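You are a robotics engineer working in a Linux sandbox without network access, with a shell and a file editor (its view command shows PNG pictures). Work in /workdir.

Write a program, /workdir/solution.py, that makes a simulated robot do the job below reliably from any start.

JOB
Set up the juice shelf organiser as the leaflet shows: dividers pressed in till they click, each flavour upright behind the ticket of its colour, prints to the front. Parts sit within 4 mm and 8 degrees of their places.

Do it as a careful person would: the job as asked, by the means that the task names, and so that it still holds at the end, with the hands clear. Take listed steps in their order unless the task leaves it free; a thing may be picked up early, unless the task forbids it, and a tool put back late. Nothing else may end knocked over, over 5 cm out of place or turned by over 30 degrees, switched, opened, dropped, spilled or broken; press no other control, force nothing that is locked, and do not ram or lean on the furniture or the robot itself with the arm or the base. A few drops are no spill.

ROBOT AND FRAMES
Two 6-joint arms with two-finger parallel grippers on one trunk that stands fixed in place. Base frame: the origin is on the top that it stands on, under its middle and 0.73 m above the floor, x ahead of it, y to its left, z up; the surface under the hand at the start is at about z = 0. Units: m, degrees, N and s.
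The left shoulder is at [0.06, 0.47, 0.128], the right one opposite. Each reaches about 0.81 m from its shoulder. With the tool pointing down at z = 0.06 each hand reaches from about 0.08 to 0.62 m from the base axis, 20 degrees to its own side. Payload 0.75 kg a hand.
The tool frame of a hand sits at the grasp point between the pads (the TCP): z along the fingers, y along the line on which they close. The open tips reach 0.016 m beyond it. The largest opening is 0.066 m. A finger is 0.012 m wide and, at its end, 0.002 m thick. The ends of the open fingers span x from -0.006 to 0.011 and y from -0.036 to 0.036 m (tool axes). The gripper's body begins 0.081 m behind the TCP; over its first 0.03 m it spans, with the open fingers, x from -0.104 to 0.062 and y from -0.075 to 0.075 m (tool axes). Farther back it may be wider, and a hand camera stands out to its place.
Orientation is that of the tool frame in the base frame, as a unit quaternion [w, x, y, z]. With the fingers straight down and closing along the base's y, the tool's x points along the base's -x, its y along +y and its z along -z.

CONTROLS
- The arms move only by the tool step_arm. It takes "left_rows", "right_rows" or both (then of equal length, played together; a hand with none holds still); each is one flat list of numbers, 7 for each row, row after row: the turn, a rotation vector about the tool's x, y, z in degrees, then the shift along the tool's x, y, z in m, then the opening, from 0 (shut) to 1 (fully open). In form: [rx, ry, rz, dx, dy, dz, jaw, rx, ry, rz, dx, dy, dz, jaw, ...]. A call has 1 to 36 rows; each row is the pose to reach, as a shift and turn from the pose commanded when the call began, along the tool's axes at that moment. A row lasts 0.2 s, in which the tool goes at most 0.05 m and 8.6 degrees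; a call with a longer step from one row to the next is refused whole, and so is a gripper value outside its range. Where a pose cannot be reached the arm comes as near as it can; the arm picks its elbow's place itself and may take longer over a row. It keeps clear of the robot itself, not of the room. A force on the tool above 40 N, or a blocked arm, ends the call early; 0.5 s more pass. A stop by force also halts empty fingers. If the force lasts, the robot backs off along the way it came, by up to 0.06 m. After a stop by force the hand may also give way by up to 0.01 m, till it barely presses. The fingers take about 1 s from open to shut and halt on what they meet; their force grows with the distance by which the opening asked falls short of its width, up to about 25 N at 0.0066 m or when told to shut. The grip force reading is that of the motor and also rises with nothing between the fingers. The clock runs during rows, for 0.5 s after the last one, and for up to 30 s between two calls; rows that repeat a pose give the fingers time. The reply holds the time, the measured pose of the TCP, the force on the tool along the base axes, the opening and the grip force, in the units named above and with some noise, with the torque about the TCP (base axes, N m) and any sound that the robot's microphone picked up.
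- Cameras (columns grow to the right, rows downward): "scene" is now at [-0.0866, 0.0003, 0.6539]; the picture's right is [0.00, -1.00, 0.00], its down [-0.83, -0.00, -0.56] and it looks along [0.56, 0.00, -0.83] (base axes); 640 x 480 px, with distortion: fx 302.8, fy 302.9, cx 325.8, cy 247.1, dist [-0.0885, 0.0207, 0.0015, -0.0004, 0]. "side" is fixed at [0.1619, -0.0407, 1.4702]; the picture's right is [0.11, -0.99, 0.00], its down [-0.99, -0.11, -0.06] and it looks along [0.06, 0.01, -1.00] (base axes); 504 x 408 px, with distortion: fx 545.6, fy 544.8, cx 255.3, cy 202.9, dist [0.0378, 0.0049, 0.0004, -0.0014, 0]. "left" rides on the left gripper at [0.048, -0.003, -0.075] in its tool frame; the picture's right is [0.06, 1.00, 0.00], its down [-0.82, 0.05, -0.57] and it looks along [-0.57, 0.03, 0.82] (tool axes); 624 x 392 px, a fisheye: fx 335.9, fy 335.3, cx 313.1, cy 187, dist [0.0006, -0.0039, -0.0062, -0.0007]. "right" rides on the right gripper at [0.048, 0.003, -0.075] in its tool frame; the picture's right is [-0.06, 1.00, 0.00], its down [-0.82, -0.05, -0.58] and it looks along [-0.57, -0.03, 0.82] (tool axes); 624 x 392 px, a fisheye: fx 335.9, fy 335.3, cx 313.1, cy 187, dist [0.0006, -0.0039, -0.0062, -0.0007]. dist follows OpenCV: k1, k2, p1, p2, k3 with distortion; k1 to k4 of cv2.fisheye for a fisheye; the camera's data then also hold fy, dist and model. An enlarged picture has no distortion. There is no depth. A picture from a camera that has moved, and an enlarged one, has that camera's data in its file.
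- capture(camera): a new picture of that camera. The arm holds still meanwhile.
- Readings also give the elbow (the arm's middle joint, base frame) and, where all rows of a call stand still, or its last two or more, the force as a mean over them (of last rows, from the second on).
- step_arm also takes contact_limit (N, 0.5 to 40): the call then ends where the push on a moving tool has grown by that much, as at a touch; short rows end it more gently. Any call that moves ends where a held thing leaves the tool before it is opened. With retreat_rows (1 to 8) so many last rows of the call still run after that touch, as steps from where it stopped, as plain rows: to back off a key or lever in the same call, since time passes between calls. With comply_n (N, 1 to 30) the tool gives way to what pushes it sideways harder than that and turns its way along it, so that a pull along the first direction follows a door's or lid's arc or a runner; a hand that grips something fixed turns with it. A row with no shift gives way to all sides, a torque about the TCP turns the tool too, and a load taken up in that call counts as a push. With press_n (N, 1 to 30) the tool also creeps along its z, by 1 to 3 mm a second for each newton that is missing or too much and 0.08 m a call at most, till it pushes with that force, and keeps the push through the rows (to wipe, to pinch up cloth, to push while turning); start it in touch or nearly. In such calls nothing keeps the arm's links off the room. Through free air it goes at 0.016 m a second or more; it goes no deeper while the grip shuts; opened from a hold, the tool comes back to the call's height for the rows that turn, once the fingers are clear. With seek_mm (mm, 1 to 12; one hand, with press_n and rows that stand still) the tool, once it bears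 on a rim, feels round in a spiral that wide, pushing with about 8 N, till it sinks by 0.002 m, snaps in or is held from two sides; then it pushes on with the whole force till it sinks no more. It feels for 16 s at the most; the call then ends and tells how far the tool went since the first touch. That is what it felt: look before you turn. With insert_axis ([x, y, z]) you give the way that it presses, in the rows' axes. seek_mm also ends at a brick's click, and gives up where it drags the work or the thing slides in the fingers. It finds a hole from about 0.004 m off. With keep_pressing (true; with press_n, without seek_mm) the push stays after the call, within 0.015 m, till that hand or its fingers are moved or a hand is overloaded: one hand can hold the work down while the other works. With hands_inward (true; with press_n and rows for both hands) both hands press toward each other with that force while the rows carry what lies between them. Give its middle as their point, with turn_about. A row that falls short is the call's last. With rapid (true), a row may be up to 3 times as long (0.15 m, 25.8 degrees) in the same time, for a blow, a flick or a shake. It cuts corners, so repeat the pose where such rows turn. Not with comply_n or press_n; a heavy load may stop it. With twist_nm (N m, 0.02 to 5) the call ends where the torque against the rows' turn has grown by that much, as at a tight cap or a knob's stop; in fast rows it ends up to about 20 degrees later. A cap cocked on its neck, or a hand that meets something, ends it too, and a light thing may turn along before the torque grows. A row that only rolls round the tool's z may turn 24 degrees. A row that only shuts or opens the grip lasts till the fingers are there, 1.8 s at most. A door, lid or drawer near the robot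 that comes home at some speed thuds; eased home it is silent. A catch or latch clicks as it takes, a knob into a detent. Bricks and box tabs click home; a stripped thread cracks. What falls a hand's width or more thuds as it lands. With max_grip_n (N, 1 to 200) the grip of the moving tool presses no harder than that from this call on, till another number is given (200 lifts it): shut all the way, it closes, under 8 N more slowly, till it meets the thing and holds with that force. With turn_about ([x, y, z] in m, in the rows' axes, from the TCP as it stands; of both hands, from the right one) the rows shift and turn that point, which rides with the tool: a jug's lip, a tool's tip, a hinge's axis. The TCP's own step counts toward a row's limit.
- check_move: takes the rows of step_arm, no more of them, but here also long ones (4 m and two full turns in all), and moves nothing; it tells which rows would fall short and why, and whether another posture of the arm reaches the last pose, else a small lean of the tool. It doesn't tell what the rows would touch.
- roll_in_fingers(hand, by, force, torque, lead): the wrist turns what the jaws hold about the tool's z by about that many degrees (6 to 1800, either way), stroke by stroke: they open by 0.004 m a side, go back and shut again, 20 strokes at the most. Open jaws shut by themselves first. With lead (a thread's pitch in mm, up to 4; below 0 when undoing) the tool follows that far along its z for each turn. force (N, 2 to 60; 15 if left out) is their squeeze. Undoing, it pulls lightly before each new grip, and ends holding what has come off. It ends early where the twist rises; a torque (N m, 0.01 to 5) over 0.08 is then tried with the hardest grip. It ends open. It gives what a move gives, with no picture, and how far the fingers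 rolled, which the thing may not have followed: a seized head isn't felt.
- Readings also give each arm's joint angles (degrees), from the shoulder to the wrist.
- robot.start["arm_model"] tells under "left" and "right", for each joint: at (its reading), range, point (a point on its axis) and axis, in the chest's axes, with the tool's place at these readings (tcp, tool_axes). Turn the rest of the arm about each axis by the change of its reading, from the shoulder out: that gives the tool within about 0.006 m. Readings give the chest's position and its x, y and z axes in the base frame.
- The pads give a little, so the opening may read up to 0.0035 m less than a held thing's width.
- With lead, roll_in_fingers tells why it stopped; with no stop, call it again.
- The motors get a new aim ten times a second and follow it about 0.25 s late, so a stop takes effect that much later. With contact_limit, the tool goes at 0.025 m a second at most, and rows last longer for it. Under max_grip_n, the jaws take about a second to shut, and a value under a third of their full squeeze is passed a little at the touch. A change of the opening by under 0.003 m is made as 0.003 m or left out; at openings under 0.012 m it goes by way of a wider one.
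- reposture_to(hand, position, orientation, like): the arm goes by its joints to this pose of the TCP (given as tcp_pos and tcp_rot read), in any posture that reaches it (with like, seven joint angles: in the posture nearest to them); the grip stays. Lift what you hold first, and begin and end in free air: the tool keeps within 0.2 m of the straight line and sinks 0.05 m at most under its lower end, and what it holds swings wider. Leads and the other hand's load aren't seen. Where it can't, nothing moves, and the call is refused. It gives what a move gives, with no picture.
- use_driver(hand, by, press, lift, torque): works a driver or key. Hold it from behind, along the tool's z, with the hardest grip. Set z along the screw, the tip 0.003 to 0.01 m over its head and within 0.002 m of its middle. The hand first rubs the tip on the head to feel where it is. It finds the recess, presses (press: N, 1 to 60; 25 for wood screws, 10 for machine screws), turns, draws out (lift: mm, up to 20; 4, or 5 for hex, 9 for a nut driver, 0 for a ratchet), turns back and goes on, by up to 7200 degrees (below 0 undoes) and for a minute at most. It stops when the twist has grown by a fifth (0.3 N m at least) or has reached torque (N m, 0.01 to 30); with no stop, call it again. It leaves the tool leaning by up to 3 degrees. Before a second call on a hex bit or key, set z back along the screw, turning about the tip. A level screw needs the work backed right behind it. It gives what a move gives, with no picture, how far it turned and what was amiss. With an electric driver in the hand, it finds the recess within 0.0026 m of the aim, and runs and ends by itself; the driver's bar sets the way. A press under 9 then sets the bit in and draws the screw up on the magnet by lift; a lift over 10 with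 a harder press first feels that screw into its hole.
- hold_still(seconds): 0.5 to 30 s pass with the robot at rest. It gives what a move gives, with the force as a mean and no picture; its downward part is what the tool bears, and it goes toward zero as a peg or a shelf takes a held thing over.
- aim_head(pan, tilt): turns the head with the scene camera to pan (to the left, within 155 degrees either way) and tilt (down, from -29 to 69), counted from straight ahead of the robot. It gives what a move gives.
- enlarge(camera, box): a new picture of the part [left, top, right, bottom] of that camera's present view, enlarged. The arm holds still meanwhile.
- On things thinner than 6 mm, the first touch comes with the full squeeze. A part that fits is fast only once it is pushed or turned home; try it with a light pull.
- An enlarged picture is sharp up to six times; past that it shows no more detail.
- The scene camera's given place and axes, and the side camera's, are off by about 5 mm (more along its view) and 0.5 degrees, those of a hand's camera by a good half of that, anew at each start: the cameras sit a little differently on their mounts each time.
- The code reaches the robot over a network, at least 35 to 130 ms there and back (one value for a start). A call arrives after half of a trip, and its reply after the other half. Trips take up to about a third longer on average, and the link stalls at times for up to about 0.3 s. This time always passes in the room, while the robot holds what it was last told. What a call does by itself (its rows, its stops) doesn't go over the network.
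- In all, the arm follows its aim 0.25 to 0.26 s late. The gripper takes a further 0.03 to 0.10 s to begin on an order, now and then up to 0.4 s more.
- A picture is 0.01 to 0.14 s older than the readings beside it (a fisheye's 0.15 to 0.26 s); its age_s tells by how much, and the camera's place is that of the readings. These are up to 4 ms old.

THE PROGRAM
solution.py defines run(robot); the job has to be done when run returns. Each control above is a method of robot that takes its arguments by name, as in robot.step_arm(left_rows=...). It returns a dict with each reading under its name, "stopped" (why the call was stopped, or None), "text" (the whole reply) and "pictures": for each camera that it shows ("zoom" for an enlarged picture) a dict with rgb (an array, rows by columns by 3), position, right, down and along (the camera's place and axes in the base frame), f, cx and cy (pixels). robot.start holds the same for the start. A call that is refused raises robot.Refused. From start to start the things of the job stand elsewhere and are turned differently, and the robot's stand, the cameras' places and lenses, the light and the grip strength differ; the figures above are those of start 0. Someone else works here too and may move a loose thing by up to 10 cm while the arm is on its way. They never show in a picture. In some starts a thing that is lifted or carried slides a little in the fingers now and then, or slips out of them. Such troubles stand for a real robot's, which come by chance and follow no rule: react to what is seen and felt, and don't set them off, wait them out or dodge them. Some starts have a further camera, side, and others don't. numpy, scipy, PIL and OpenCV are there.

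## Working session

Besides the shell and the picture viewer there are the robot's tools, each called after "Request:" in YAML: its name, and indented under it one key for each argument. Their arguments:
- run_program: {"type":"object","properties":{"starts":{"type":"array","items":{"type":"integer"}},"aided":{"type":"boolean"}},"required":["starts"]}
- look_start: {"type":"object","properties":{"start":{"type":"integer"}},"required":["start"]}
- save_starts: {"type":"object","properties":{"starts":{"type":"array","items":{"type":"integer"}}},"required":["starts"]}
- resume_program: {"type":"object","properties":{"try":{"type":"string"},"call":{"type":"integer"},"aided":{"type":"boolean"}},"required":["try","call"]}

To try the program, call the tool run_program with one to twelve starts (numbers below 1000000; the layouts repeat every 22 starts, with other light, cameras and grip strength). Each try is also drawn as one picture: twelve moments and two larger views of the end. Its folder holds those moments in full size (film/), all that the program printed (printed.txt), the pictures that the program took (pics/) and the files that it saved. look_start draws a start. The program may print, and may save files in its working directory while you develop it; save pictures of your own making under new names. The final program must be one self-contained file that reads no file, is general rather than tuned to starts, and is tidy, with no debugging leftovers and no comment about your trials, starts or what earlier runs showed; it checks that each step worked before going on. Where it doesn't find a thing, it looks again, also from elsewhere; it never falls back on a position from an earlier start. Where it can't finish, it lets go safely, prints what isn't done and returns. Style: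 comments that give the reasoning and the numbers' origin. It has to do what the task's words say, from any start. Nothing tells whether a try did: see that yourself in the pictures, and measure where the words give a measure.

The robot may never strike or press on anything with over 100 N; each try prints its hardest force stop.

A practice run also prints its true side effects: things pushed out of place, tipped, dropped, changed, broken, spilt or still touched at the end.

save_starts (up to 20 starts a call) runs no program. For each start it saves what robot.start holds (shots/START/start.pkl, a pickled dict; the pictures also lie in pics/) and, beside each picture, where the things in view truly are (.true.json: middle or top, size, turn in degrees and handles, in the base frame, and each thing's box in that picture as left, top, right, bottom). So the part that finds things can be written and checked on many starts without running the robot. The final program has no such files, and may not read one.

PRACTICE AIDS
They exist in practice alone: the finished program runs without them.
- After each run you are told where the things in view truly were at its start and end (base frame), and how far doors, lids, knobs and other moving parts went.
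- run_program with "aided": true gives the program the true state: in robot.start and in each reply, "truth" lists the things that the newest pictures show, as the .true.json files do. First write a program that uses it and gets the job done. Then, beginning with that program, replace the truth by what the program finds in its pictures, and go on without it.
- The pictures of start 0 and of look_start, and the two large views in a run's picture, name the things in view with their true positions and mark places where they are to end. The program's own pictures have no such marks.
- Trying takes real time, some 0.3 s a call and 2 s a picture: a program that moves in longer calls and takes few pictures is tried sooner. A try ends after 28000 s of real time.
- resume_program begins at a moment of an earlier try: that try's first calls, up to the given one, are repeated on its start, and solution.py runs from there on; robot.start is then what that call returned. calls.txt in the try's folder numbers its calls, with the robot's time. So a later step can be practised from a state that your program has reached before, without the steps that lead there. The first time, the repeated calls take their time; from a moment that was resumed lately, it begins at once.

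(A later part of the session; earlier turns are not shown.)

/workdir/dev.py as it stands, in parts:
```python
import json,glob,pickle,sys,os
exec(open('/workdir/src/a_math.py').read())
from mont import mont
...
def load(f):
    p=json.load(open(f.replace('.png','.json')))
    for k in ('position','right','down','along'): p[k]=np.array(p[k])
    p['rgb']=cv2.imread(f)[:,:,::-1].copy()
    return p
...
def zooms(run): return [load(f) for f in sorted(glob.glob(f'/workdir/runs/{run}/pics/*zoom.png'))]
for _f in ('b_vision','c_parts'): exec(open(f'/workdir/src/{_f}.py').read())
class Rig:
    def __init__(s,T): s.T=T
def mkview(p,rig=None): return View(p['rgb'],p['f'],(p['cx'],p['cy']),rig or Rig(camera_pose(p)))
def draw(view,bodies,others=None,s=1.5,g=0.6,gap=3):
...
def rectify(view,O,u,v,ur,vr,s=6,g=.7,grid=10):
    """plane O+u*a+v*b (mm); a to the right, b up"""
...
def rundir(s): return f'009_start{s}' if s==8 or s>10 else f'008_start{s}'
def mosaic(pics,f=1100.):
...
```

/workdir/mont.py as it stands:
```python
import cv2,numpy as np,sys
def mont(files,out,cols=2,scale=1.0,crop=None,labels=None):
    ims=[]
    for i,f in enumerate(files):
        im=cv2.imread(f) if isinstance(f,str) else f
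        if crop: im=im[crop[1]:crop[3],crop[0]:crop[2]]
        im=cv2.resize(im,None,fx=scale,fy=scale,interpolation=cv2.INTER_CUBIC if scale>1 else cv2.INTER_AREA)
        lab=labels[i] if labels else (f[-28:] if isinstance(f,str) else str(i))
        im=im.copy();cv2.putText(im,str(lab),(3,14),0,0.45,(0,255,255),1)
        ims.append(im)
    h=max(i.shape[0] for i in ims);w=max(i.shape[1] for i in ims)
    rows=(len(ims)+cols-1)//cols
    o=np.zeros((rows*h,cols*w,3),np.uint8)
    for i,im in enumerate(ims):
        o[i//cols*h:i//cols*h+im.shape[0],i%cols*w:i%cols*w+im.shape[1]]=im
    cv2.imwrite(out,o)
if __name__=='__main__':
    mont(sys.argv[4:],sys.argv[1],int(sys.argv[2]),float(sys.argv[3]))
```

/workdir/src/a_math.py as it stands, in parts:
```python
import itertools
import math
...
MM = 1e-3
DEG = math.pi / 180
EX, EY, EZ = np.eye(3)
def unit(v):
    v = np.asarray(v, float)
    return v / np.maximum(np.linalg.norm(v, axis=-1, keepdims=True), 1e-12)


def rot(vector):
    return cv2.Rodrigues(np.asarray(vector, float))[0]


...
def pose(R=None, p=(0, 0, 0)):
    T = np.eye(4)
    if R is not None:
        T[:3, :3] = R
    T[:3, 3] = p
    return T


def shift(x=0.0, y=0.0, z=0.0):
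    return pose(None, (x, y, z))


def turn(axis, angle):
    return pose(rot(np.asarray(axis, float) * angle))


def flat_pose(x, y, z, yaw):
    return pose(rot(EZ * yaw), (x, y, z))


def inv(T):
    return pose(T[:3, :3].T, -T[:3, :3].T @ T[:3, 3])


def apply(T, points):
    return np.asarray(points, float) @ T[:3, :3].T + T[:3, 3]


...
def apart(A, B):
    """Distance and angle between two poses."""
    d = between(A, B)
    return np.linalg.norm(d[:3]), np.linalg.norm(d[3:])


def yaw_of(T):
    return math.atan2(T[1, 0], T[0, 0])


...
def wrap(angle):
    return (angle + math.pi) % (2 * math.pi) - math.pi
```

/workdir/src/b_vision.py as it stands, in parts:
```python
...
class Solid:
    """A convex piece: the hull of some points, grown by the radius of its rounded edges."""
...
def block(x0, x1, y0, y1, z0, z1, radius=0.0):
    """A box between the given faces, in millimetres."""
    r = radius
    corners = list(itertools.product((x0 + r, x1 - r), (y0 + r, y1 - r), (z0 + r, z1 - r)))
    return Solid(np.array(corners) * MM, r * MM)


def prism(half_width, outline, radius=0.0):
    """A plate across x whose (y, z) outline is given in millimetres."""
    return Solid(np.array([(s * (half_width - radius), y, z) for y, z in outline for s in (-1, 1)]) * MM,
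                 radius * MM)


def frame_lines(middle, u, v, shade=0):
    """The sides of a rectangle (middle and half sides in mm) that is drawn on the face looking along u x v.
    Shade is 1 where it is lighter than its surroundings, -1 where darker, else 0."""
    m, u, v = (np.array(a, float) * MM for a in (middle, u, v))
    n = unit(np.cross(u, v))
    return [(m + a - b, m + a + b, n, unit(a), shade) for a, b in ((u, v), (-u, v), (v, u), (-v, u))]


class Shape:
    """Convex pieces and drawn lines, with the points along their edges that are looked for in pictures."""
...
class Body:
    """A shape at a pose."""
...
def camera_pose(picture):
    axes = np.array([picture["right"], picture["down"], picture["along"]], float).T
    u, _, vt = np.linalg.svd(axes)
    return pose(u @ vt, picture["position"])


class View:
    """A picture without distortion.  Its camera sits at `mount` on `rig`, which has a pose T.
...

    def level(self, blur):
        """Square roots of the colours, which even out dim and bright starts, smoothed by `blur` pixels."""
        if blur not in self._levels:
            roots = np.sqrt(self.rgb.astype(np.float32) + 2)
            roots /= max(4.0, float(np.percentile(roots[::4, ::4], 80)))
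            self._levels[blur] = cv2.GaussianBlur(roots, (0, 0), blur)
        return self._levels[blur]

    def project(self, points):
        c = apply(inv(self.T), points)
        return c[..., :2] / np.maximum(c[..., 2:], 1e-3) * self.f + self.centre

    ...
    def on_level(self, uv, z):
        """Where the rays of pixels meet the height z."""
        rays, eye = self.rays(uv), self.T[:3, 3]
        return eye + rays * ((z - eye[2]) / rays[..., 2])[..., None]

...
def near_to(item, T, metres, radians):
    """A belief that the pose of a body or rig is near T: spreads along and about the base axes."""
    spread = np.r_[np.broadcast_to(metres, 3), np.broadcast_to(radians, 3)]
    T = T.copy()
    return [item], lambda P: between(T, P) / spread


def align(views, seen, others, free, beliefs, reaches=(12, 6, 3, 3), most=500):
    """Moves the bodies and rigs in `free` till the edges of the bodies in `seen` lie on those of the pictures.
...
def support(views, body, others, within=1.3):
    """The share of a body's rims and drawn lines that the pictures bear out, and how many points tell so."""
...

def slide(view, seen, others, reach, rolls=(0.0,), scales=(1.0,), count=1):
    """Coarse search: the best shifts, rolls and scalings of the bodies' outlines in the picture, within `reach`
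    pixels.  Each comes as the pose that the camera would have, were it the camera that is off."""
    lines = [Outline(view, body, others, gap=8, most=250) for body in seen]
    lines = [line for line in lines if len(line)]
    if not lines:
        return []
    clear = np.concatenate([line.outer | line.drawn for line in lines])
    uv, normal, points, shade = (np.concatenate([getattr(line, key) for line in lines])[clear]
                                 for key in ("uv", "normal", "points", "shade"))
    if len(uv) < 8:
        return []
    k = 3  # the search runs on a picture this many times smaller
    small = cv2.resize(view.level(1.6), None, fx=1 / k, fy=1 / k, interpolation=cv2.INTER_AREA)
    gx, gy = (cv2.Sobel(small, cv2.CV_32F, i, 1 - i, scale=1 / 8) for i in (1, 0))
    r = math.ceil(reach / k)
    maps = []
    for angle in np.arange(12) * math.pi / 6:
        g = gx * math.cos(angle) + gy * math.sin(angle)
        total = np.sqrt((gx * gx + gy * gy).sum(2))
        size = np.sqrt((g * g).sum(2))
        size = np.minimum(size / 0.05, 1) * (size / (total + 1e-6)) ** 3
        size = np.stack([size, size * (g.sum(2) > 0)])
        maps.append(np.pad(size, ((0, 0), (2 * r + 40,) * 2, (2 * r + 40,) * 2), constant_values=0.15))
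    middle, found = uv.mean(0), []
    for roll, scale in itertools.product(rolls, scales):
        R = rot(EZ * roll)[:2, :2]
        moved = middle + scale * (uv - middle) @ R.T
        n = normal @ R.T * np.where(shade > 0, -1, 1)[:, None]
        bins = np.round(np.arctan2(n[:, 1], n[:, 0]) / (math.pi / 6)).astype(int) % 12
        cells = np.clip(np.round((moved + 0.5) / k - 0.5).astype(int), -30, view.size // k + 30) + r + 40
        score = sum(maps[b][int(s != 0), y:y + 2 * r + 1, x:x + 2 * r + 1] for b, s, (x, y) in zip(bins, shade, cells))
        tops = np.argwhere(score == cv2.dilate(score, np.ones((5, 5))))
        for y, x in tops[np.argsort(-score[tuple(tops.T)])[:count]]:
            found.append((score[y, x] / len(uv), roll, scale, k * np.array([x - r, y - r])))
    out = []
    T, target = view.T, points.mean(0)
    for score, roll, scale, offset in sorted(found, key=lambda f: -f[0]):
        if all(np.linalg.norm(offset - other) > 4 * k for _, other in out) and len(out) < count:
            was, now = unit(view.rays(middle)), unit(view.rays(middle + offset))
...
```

View /workdir/v/a.png

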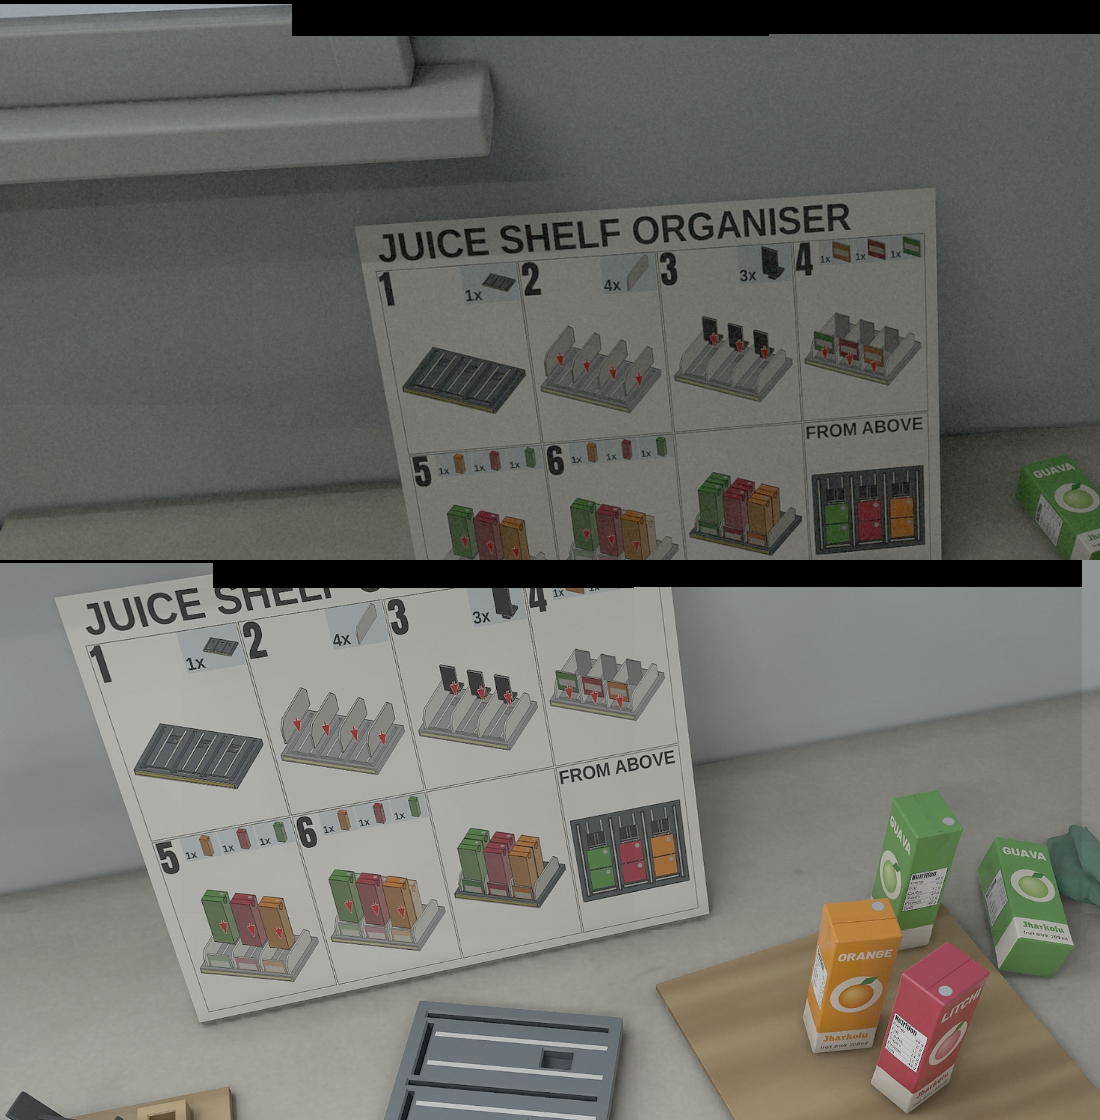

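```bash
cd /workdir && cat > exp/m10.py <<'E'
from dev import *
for s,uv in ((10,[(656,226),(1235,188),(1243,584),(731,628)]),(14,[(355,37),None,(1008,353),(500,462)])):
    m=mosaic(zooms(rundir(s))[:12]); V=mkview(m)
    def pts(x):
        T=flat_pose(x[0],x[1],0,x[2])@turn(EX,-x[3]); return apply(T,[(-x[4]/2,0,x[5]),(x[4]/2,0,x[5]),(x[4]/2,0,0),(-x[4]/2,0,0)])
    ok=[i for i in range(4) if uv[i]]
    r=least_squares(lambda x:(V.project(pts(x))[ok]-np.array([uv[i] for i in ok])).ravel(),[.55,0,-1.57,.3,.4,.27])
    x=r.x; print(s,x[:2]/MM,x[2:4]/DEG,x[4:]/MM,r.cost,pts(x)/MM)
    if s==10:
        print('wall',V.on_level([(320,512),(700,486),(1250,438),(1390,427)],0)/MM)
        T=flat_pose(x[0],x[1],0,x[2])@turn(EX,-x[3])
        cv2.imwrite('v/a.png',rectify(V,T[:3,3],T[:3,0],T[:3,2],(-215,215),(-10,300),s=2.5,grid=20))
    else: print('wall',V.on_level([(305,335),(450,303),(1010,205),(1370,130)],0)/MM)
E
./py exp/m10.py
```

```text
10 [554.15 -20.3 ] [-89.72  30.08] [425.52 306.32] 7.8487210529055185 [[ 706.65  193.21  265.06]
 [ 708.75 -232.3   265.06]
 [ 555.2  -233.06    0.  ]
 [ 553.1   192.46    0.  ]]
wall [[ 744.8   568.65    0.  ]
 [ 738.82  233.25    0.  ]
 [ 745.09 -284.5    -0.  ]
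 [ 744.93 -423.23    0.  ]]
14 [559.57 -61.08] [-89.28  29.72] [421.94 302.2 ] 3.3927329811745276e-26 [[ 706.74  151.75  262.44]
 [ 712.03 -270.15  262.44]
 [ 562.22 -272.03    0.  ]
 [ 556.92  149.87    0.  ]]
wall [[ 751.44  302.49    0.  ]
 [ 758.87  181.13    0.  ]
 [ 753.32 -337.09    0.  ]
 [ 767.82 -727.63    0.  ]]
```

View /workdir/v/a.png

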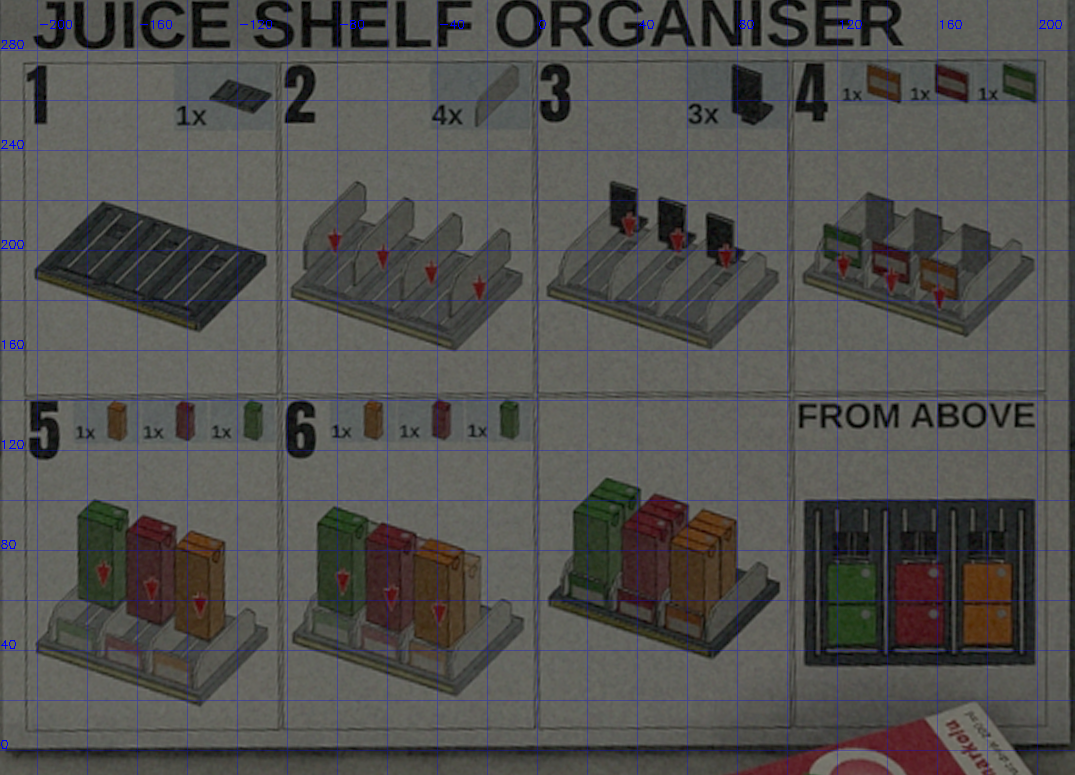

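```bash
cd /workdir
cat > src/c_parts.py <<'E'
# ------------------------------------------------------------------ the things of the job
# Sizes are in millimetres and were measured in enlarged pictures of the parts.  Every part has its origin in the
# middle of its underside, z up and its front towards -y, as it will stand in the deck.

LANES = (-66, 0, 66)
SLOTS = (-99, -33, 33, 99)
FLAVOURS = ("guava", "litchi", "orange")
HOLDER_SOCKETS = ((85, -25), (85, 45), (85, 115))
RACK_SLOTS = (3, -33, -69, -105)
BAR_SLOTS = (75, 0, -75)


def ring_lines(middle, u, v, sides):
    """A light disc, drawn on the face that looks along u x v."""
    m, u, v = (np.array(a, float) * MM for a in (middle, u, v))
    rim = [math.cos(a) * u + math.sin(a) * v for a in np.linspace(0, 2 * math.pi, sides + 1)]
    return [(m + a, m + b, unit(np.cross(u, v)), unit(a + b), 1) for a, b in zip(rim, rim[1:])]


def deck_shape():
    lines = []
    for x in LANES:
        for side in (-14, 14):
            lines += frame_lines((x + side, 6, 16.2), (2, 0, 0), (0, 66, 0), 1)
        # The holes' dark walls begin under a chamfer of 1.6 mm.
        lines += frame_lines((x, -66, 14.4), (25.3, 0, 0), (0, 2.3, 0), -1)
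        lines += frame_lines((x, 36, 14.4), (8.3, 0, 0), (0, 11.3, 0), -1)
    for x in SLOTS:
        lines += frame_lines((x, 0, 14.4), (2.3, 0, 0), (0, 70.3, 0), -1)
    return Shape([block(-112, 112, -80, 80, 0, 16)], lines)


def tray_shape():
    lines = [line for x, y in HOLDER_SOCKETS for line in frame_lines((x, y, 20.1), (9.9, 0, 0), (0, 12.9, 0))]
    return Shape([block(-130, 130, -150, 150, 0, 8), block(-109, 109, -116, -94, 8, 22),
                  block(-113.3, 11.3, -12.4, 142.6, 8, 22), block(68, 102, -45, 135, 8, 20)], lines)


def carton_shape():
    lines = []
    for s in (-1, 1):
        lines += ring_lines((0, 19 * s, 65), (-19 * s, 0, 0), (0, 0, 19), 16)
        lines += frame_lines((23.5 * s, 0, 66), (0, 15 * s, 0), (0, 0, 19), 1)
        for a, b, n in (((-22, 19, 25.5), (22, 19, 25.5), EY), ((23.5, -17.5, 25.5), (23.5, 17.5, 25.5), EX)):
            lines.append((np.array(a) * [s, s, 1] * MM, np.array(b) * [s, s, 1] * MM, s * n, EZ, 1))
    return Shape([block(-23.5, 23.5, -19, 19, 0, 120, 1.5)], lines)


def carton_marks():
    """Points on a carton with their normals, and whether each has the flavour's colour (1) or is pale (0)."""
    rows = [(x, y, 120, 0, 0, 1, 1) for x, y in ((0, 0), (-13, 11), (13, -11), (0, 10), (0, -10))]
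    for s in (-1, 1):
        wide = [(x, z, 1) for x in (-17, 0, 17) for z in (33, 92, 114)] + [(-19, 14, 0), (19, 14, 0), (0, 4, 0)]
        wide += [(16 * math.cos(a), 65 + 16 * math.sin(a), 0) for a in np.radians([0, 135, 180, 225, 270, 315])]
        rows += [(-s * x, 19 * s, z, 0, s, 0, own) for x, z, own in wide]
        narrow = [(y, z, own) for y in (-10, 0, 10) for z, own in ((12, 0), (36, 1), (55, 0), (76, 0), (98, 1))]
        rows += [(23.5 * s, y, z, s, 0, 0, own) for y, z, own in narrow]
    return np.array(rows, float) * [MM, MM, MM, 1, 1, 1, 1]


def finger_shape(side):
    """One finger of a shut hand, in the tool's frame: the wedge of the last 50 mm, the loop and the carriage."""
    def piece(*levels):
        return Solid(np.array([(x, side * y, z) for z, xs, ys in levels for x in xs for y in ys]) * MM)

    wedge = ((16, (-1.4, 8.5), (-0.1, 1.4)), (-34, (-20.6, 18.5), (5.1, 23.8)))
    shape = Shape([piece(*wedge), piece(wedge[1], (-50, (-27, 28), (6.5, 27.5)), (-62, (-26, 28), (7, 27.5))),
                   piece((-62, (-20, 20), (7, 27)), (-82, (-20, 20), (7, 27)))])
    # Only the wedge's straight edges are exact enough to measure by.
    shape.samples = shape.samples[(shape.samples[:, 16] == 0) & (shape.samples[:, 2] > -33 * MM)]
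    return shape


def plate_across_y(half_thickness, outline):
    return Solid(np.array([(x, y, z) for x, z in outline for y in (-half_thickness, half_thickness)]) * MM)


DECK, TRAY, CARTON, CARTON_MARKS = deck_shape(), tray_shape(), carton_shape(), carton_marks()
CARTON_COLOURED = Shape([block(-23.5, 23.5, -19, 19, 25.5, 120)])
BOARD = Shape([block(-130, 130, -150, 150, 0, 8)])
DIVIDER = Shape([prism(2, [(-69.5, 0.5), (69.5, 0.5), (69.5, 35.8), (53.8, 51.5), (-53.8, 51.5), (-69.5, 35.8)], 0.5)])
TICKET = Shape([block(-25, 25, -2, 2, 0, 46, 0.5)])
STOP = Shape([block(-18, 18, -14, -10, 10.5, 72.5, 1), block(-18, 18, -14, 14, 10.5, 15.5, 1),
              block(-8, 8, -11, 11, 0, 12, 1), prism(3, [(-11, 14), (12.3, 14), (12.3, 15.5), (-11, 55)], 0.7)],
             shade=-1)
# An A3 sheet; its dark rectangle is the view from above, with the lanes' colours in it.
LEAFLET = Shape([block(-210, 210, 0, 3, 0, 297)], frame_lines((148.5, 0, 66), (45.5, 0, 0), (0, 0, 32.5), -1))
LEAFLET_LEAN = 30 * DEG
FINGERS = {side: finger_shape(side) for side in (-1, 1)}
# The rail, the body, the hand camera on its stalk, and the housing opposite on its bracket.
PALM = Shape([block(-28, 22, -75, 75, -106, -80), block(-40, 30, -23, 23, -140, -86),
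              plate_across_y(9, [(40, -85), (51, -74), (62, -85), (51, -96), (22, -93), (22, -85)]),
              plate_across_y(23, [(-76, -143), (-61, -118), (-101, -95), (-118, -123)]),
              block(-72, -38, -15, 15, -138, -113)])
E
cat > src/d_find.py <<'E'
# ------------------------------------------------------------------ finding things in pictures


class Rig:
    """Whatever carries a camera; fits move its pose T."""

    def __init__(self, T):
        self.T = T


def reproject(views, rig, mount, f, centre, size):
    """One view made of several that were taken from the same point."""
    rgb = np.zeros((size[1], size[0], 3), np.uint8)
    out = View(rgb, f, centre, rig, mount, views[0].blockers)
    covered = np.zeros(rgb.shape[:2], bool)
    for view in views:
        K, K_out = (np.array([[v.f, 0, v.centre[0]], [0, v.f, v.centre[1]], [0, 0, 1]]) for v in (view, out))
        H = K_out @ out.T[:3, :3].T @ view.T[:3, :3] @ np.linalg.inv(K)
        source = cv2.GaussianBlur(view.rgb, (0, 0), 0.4 * view.f / f) if view.f > 1.5 * f else view.rgb
        part = cv2.warpPerspective(source, H, tuple(size), borderMode=cv2.BORDER_REPLICATE)
        inside = cv2.warpPerspective(np.ones(view.rgb.shape[:2], np.uint8), H, tuple(size), flags=cv2.INTER_NEAREST) > 0
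        both = inside & covered
        if both.sum() > 500:
            # The camera brightens dark parts of its view; the overlap tells by how much.
            part = cv2.convertScaleAbs(part, alpha=rgb[both].mean() / max(1.0, part[both].mean()))
        fresh = inside if covered.any() else np.ones_like(inside)
        rgb[fresh] = part[fresh]
        covered |= inside
    return out


def top_view(view, pixel, z):
    """The view turned to look straight down; what lies at the height z then keeps its size wherever it is."""
    eye = view.T[:3, 3]
    down = pose(np.array([-EY, -EX, -EZ]).T, eye)
    centre = ((REACHED[1][1] - eye[1]) / pixel, (REACHED[0][1] - eye[0]) / pixel)
    size = [int(np.ptp(span) / pixel) for span in REACHED[::-1]]
    return reproject([view], view.rig, inv(view.rig.T) @ down, (eye[2] - z) / pixel, centre, size)


# The part of the top that the arms can work on, with room for the leaflet behind it: x and y.
REACHED = ((-0.04, 0.76), (-0.72, 0.72))


def search_flat(view, shape, z, turns, count, span=(-0.72, 0.72)):
    """Where a flat thing may lie: its edges at the height z are slid over the whole top, at each of the turns."""
    pixel = 3 * MM
    top = top_view(view, pixel / 2, z)
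    small = cv2.resize(top.level(1.4), None, fx=0.5, fy=0.5, interpolation=cv2.INTER_AREA)
    pad = int(shape.size / pixel) + 2
    maps = np.pad((edge_maps(small, 0.035) * 255).astype(np.uint8), ((0, 0), (0, 0), (pad, pad), (pad, pad)))
    s = shape.samples[(np.abs(shape.samples[:, 2] - z) < 2 * MM) & (np.abs(shape.samples[:, 5]) < 0.1)]
    s = s[np.linspace(0, len(s) - 1, 200).astype(int)]
    left, right = (int((REACHED[1][1] - y) / pixel) for y in span[::-1])
    rows, columns = small.shape[0], min(right, small.shape[1]) - left
    best, best_turn = np.zeros((rows, columns), np.uint16), np.zeros((rows, columns))
    for angle in turns:
        R = rot(EZ * angle)
        cells = np.round(-(s[:, :3] @ R.T)[:, 1::-1] / pixel).astype(int) + [pad + left, pad]
        bins = edge_bins(-(s[:, 12:15] @ R.T)[:, 1::-1], s[:, 17])
        score = np.zeros_like(best)
        for b, shade, (u, v) in zip(bins, s[:, 17], cells):
            score += maps[b, int(shade != 0), v:v + rows, u:u + columns]
        best_turn[score > best] = angle
        best = np.maximum(best, score)
    tops = np.argwhere(best == cv2.dilate(best, np.ones((9, 9))))
    tops = tops[np.argsort(-best[tuple(tops.T)].astype(int))[:count]]
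    return [flat_pose(*top.on_level((2 * (u + left) + 0.5, 2 * v + 0.5), z)[:2], 0, best_turn[v, u]) for v, u in tops]


def lies_flat(body, metres=0.02, radians=5 * DEG):
    """A belief that a body lies on the top, about where it is thought to be."""
    T = flat_pose(*body.T[:2, 3], 0, yaw_of(body.T))
    return near_to(body, T, (metres, metres, 0.1 * MM), (0.03 * DEG, 0.03 * DEG, radians))


def best_fit(view, shape, poses, others, name):
    """The best of some rough poses on the top, and its support.  The camera is free to be a little off."""
    found = []
    for T in poses:
        rig = Rig(view.rig.T)
        loose, body = view.on(rig), Body(shape, T, name)
        beliefs = [lies_flat(body), near_to(rig, rig.T, 5 * MM, 0.1 * DEG)]
        align([loose], [body], others, [body, rig], beliefs, (10, 6, 3, 3), most=300)
        found.append((support([loose], body, others)[0], body))
    return max(found, key=lambda f: f[0])


def leaflet_pose(x, y, yaw):
    return flat_pose(x, y, 0, yaw) @ turn(EX, -LEAFLET_LEAN)


def find_leaflet(view, others):
    """The leaflet stands somewhere behind the work and faces the robot."""
    found = []
    for x, y in itertools.product((0.5, 0.6), (-0.15, 0.0, 0.15)):
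        body = Body(LEAFLET, leaflet_pose(x, y, -90 * DEG), "leaflet")
        for camera in slide(view, [body], others, 130, np.radians([-4, -2, 0, 2, 4]), (0.96, 0.98, 1, 1.02, 1.04)):
            T = view.T @ inv(camera) @ body.T
            foot = view.on_level(view.project(T[:3, 3]), 0)
            body.T = leaflet_pose(foot[0], foot[1], yaw_of(T))
            align([view], [body], others, [body], [near_to(body, body.T, (0.03, 0.03, 2 * MM), (DEG, DEG, 8 * DEG))],
                  (30, 20, 12, 6, 3), most=300)
            found.append((support([view], body, others, 2.0)[0], body))
    return max(found, key=lambda f: f[0], default=(0.0, None))
E
python3 - <<'E'
import re
p='/workdir/src/b_vision.py'; s=open(p).read()
old=s[s.index("    gx, gy = (cv2.Sobel(small"):s.index("    middle, found = uv.mean(0), []")]
new='''    r = math.ceil(reach / k)
    maps = np.pad(edge_maps(small, 0.05), ((0, 0), (0, 0), (2 * r + 40,) * 2, (2 * r + 40,) * 2), constant_values=0.15)
'''
s=s.replace(old,new)
s=s.replace('''        n = normal @ R.T * np.where(shade > 0, -1, 1)[:, None]
        bins = np.round(np.arctan2(n[:, 1], n[:, 0]) / (math.pi / 6)).astype(int) % 12
''','''        bins = edge_bins(normal @ R.T, shade)
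''')
s=s.replace("maps[b][int(s != 0),","maps[b, int(s != 0),")
s=s.replace('''def slide(view''','''def edge_maps(image, plain):
    """How well each pixel is an edge across each of 12 directions: of any kind, and growing lighter that way.
    A slope of `plain` counts in full."""
    gx, gy = (cv2.Sobel(image, cv2.CV_32F, i, 1 - i, scale=1 / 8) for i in (1, 0))
    total = np.sqrt((gx * gx + gy * gy).sum(2)) + 1e-6
    maps = np.zeros((12, 2) + total.shape, np.float32)
    for k in range(6):
        g = gx * math.cos(k * math.pi / 6) + gy * math.sin(k * math.pi / 6)
        size = np.sqrt((g * g).sum(2))
        size, rising = np.minimum(size / plain, 1) * (size / total) ** 3, g.sum(2) > 0
        maps[k], maps[k + 6] = (size, size * rising), (size, size * ~rising)
    return maps


def edge_bins(outward, shade):
    n = outward * np.where(shade > 0, -1, 1)[:, None]
    return np.round(np.arctan2(n[:, 1], n[:, 0]) / (math.pi / 6)).astype(int) % 12


def slide(view''')
s=s.replace('''    def level(self, blur):''','''    def on(self, rig):
        """The same picture, with its camera on another rig."""
        twin = copy.copy(self)
        twin.rig = rig
        return twin

    def level(self, blur):''')
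open(p,'w').write(s)
p='/workdir/src/a_math.py'; s=open(p).read(); s=s.replace("import itertools","import copy\nimport itertools"); open(p,'w').write(s)
p='/workdir/dev.py'; s=open(p).read(); s=s.replace("('b_vision','c_parts')","('b_vision','c_parts','d_find')").replace("class Rig:\n    def __init__(s,T): s.T=T\n","")
s+='''
def scene(s,f=1100.):
    Z=zooms(rundir(s))[:12]; rig=Rig(camera_pose(Z[0])); m=mosaic(Z,f)
    V=[mkview(p,rig) for p in Z]; V=V[5:7]+V[9:11]+V[1:3]+[V[i] for i in (4,8,0,7,11,3)]
    return reproject(V,rig,np.eye(4),f,(m['cx'],m['cy']),m['rgb'].shape[1::-1])
def truth(s):
    return pickle.load(open(f'/workdir/runs/{rundir(s)}/log.pkl','rb'))[0]
import time
'''
open(p,'w').write(s)
E
cat > exp/t1.py <<'E'
from dev import *
out={}
for s in map(int,sys.argv[1:]) if len(sys.argv)>1 else range(22):
    V=scene(s); tr=truth(s); t0=time.time()
    P=search_flat(V,DECK,16*MM,np.radians(np.arange(0,180,2.5)),3,(-.4,.4))
    sd,D=best_fit(V,DECK,[T@F for T in P for F in (np.eye(4),turn(EZ,math.pi)@shift(0,-12*MM))],[],'deck'); t1=time.time()
    P=search_flat(V,BOARD,8*MM,np.radians(np.arange(0,180,2)),5)
    st,TR=best_fit(V,TRAY,[T@F for T in P[:3] for F in (np.eye(4),turn(EZ,math.pi))],[D],'tray')
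    sb,B=best_fit(V,BOARD,[T for T in P if apart(T,TR.T)[0]>.25],[D],'board'); t2=time.time()
    sl,L=find_leaflet(V,[D,TR,B]); t3=time.time()
    d=[t for t in tr if t['name']=='lane deck'][0]
    print(s,'deck %.2f'%sd,(D.T[:2,3]-d['centre'][:2])/MM,'%.1f'%(wrap(yaw_of(D.T)-d['yaw']*DEG)/DEG),'tray %.2f'%st,TR.T[:2,3],round(yaw_of(TR.T)/DEG),'board %.2f'%sb,B.T[:2,3],round(yaw_of(B.T)/DEG),'leaf %.2f'%sl,L.T[:3,3]/MM,round(yaw_of(L.T)/DEG),'%.1f %.1f %.1f'%(t1-t0,t2-t1,t3-t2))
    out[s]=(D.T,TR.T,B.T,L.T)
pickle.dump(out,open('exp/flat.pkl','wb'))
E
./py exp/t1.py
```

```text
0 deck 0.95 [-8.53  0.54] 0.4 tray 0.43 [ 0.36 -0.28] 89 board 0.61 [0.36 0.35] 90 leaf 0.75 [542.16  47.35  -3.5 ] -90 0.3 0.4 1.0
1 deck 0.91 [5.74 4.47] -0.4 tray 0.70 [ 0.38 -0.27] 90 board 0.80 [0.38 0.36] 92 leaf 0.92 [562.27  40.82  -1.54] -90 0.3 0.4 0.6
2 deck 0.96 [ 0.77 -0.34] 0.1 tray 0.59 [0.35 0.36] -98 board 0.48 [ 0.37 -0.01] 90 leaf 0.91 [536.44  46.41  -5.94] -94 0.3 0.4 1.1
3 deck 0.95 [0.01 2.32] 0.1 tray 0.68 [0.34 0.26] -76 board 0.75 [ 0.37 -0.37] 90 leaf 0.81 [538.17  -6.27   6.66] -91 0.3 0.4 1.0
4 deck 0.95 [-5.69 -7.66] 0.2 tray 0.57 [ 0.32 -0.34] 90 board 0.63 [0.31 0.3 ] 90 leaf 0.78 [485.49 -39.23  -0.3 ] -91 0.3 0.4 1.0
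5 deck 0.79 [0.8  2.82] -0.2 tray 0.62 [0.38 0.28] 88 board 0.73 [ 0.37 -0.37] 89 leaf 0.84 [546.36 -59.38  -2.98] -90 0.3 0.4 1.1
6 deck 0.94 [0.34 3.92] 0.7 tray 0.69 [0.35 0.39] -79 board 0.81 [ 0.38 -0.27] 90 leaf 0.92 [558.61  60.69  -2.79] -87 0.3 0.4 0.7
7 deck 0.86 [ 0.19 -1.63] -0.1 tray 0.66 [ 0.38 -0.28] 90 board 0.61 [0.59 0.56] 90 leaf 0.84 [561.95  39.76   0.43] -91 0.3 0.4 0.8
8 deck 0.97 [10.   -8.43] -0.2 tray 0.66 [0.39 0.35] -90 board 0.71 [ 0.39 -0.29] 90 leaf 0.85 [561.57  45.86  -3.09] -89 0.3 0.4 0.6
9 deck 0.93 [  3.77 -12.23] 0.4 tray 0.62 [ 0.32 -0.33] 92 board 0.66 [0.33 0.3 ] 90 leaf 0.88 [509.39 -35.27  -2.25] -89 0.3 0.4 0.6
10 deck 0.80 [-6.49 -0.19] 0.5 tray 0.79 [ 0.37 -0.38] 90 board 0.75 [0.36 0.29] 86 leaf 0.82 [559.24 -25.16  -2.53] -89 0.3 0.4 0.8
11 deck 0.97 [-2.57 -3.82] -0.6 tray 0.68 [0.32 0.31] -90 board 0.76 [ 0.31 -0.34] 92 leaf 0.89 [501.8  -19.16  -5.28] -90 0.3 0.4 0.8
12 deck 0.94 [ 7.81 13.22] 0.4 tray 0.67 [0.37 0.37] -89 board 0.71 [ 0.38 -0.22] 94 leaf 0.89 [547.51  56.76   0.84] -90 0.3 0.4 0.6
13 deck 0.92 [13.49  5.82] 0.3 tray 0.62 [0.36 0.38] -81 board 0.64 [ 0.38 -0.27] 90 leaf 0.79 [560.21 161.17  -0.95] -93 0.3 0.4 0.9
14 deck 0.92 [ 6.94 -2.09] 0.5 tray 0.67 [ 0.36 -0.35] -83 board 0.71 [0.34 0.26] 89 leaf 0.79 [551.71 -60.75   1.57] -89 0.3 0.4 0.7
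15 deck 0.92 [ 1.17 -5.74] -0.3 tray 0.57 [0.37 0.35] -90 board 0.64 [ 0.37 -0.02] 90 leaf 0.90 [543.06  -3.81  -0.44] -93 0.3 0.4 0.8
16 deck 0.96 [ 2.93 -3.37] -0.7 tray 0.65 [0.37 0.39] 84 board 0.76 [ 0.37 -0.28] 90 leaf 0.81 [548.38  37.64  -5.62] -89 0.3 0.4 0.7
17 deck 0.95 [-5.26 -3.95] -0.4 tray 0.67 [ 0.36 -0.28] 90 board 0.64 [0.36 0.36] 91 leaf 0.81 [534.44 -37.57  -0.83] -91 0.3 0.4 0.9
18 deck 0.96 [-3.73  2.5 ] -0.6 tray 0.63 [ 0.36 -0.27] 90 board 0.67 [0.35 0.31] 92 leaf 0.88 [540.23  27.49   0.32] -93 0.3 0.4 0.9
19 deck 0.98 [0.51 7.27] 0.6 tray 0.62 [ 0.37 -0.27] 90 board 0.59 [0.37 0.37] 88 leaf 0.81 [539.99  47.83   2.4 ] -90 0.3 0.5 0.7
20 deck 0.96 [-6.45  1.35] 0.1 tray 0.61 [0.31 0.31] -90 board 0.71 [ 0.32 -0.32] 91 leaf 0.80 [501.89 -13.66  -1.64] -89 0.3 0.5 0.9
21 deck 0.96 [ 3.78 -4.79] 0.0 tray 0.69 [ 0.37 -0.28] 90 board 0.56 [0.43 0.17] 0 leaf 0.81 [552.34  42.67   1.75] -88 0.3 0.5 0.8
```

```bash
cd /workdir && cat > exp/t2.py <<'E'
from dev import *
ims=[];ims2=[]
for s in (7,10,14,16):
    V=scene(s); im=cv2.GaussianBlur(V.rgb.astype(np.float32),(0,0),1.0)
    hsv=cv2.cvtColor(im,cv2.COLOR_RGB2HSV); sub=im[::6,::6].reshape(-1,3); h=hsv[::6,::6].reshape(-1,3)
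    grey=sub[h[:,1]<.25]; lum=grey.sum(1); white=np.median(grey[(lum>np.percentile(lum,55))&(lum<np.percentile(lum,90))],0)
    n=im/white; hsv=cv2.cvtColor(n,cv2.COLOR_RGB2HSV); print(s,white)
    ims.append(cv2.applyColorMap((hsv[...,1]*255).clip(0,255).astype(np.uint8),cv2.COLORMAP_TURBO)[200:1000])
    ims.append(cv2.applyColorMap((hsv[...,2]*255).clip(0,255).astype(np.uint8),cv2.COLORMAP_TURBO)[200:1000])
    m=hsv[...,1]>.3; hh=np.histogram(hsv[m][:,0],np.arange(0,361,10))[0]; print({i*10:int(c//1000) for i,c in enumerate(hh) if c>1000})
bar=cv2.applyColorMap(np.tile(np.linspace(0,255,1000).astype(np.uint8),(40,1)),cv2.COLORMAP_TURBO)
for i in range(10): cv2.putText(bar,str(i/10),(i*100,30),0,1,(255,255,255),2)
ims[0][:40,300:1300]=bar
mont(ims,'v/a.png',2,.42)
E
./py exp/t2.py
```

```text
7 [99.29 96.08 92.4 ]
{0: 1, 20: 36, 30: 194, 90: 1, 100: 11, 110: 9, 150: 87, 160: 17, 210: 2, 220: 3, 340: 8, 350: 17}
10 [61.22 62.11 56.4 ]
{0: 3, 10: 1, 20: 53, 30: 188, 40: 3, 50: 1, 80: 1, 90: 3, 100: 12, 110: 3, 130: 2, 140: 22, 150: 66, 160: 8, 170: 1, 180: 1, 190: 1, 200: 3, 210: 3, 220: 2, 340: 1, 350: 24}
14 [122.65 122.64 113.94]
{0: 3, 10: 1, 20: 35, 30: 183, 90: 1, 100: 7, 110: 6, 150: 62, 160: 33, 210: 2, 340: 5, 350: 18}
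16 [ 92.29 102.34 107.81]
{0: 1, 20: 42, 30: 191, 100: 1, 110: 17, 150: 18, 160: 57, 170: 1, 200: 3, 210: 13, 220: 1, 340: 5, 350: 15}
```

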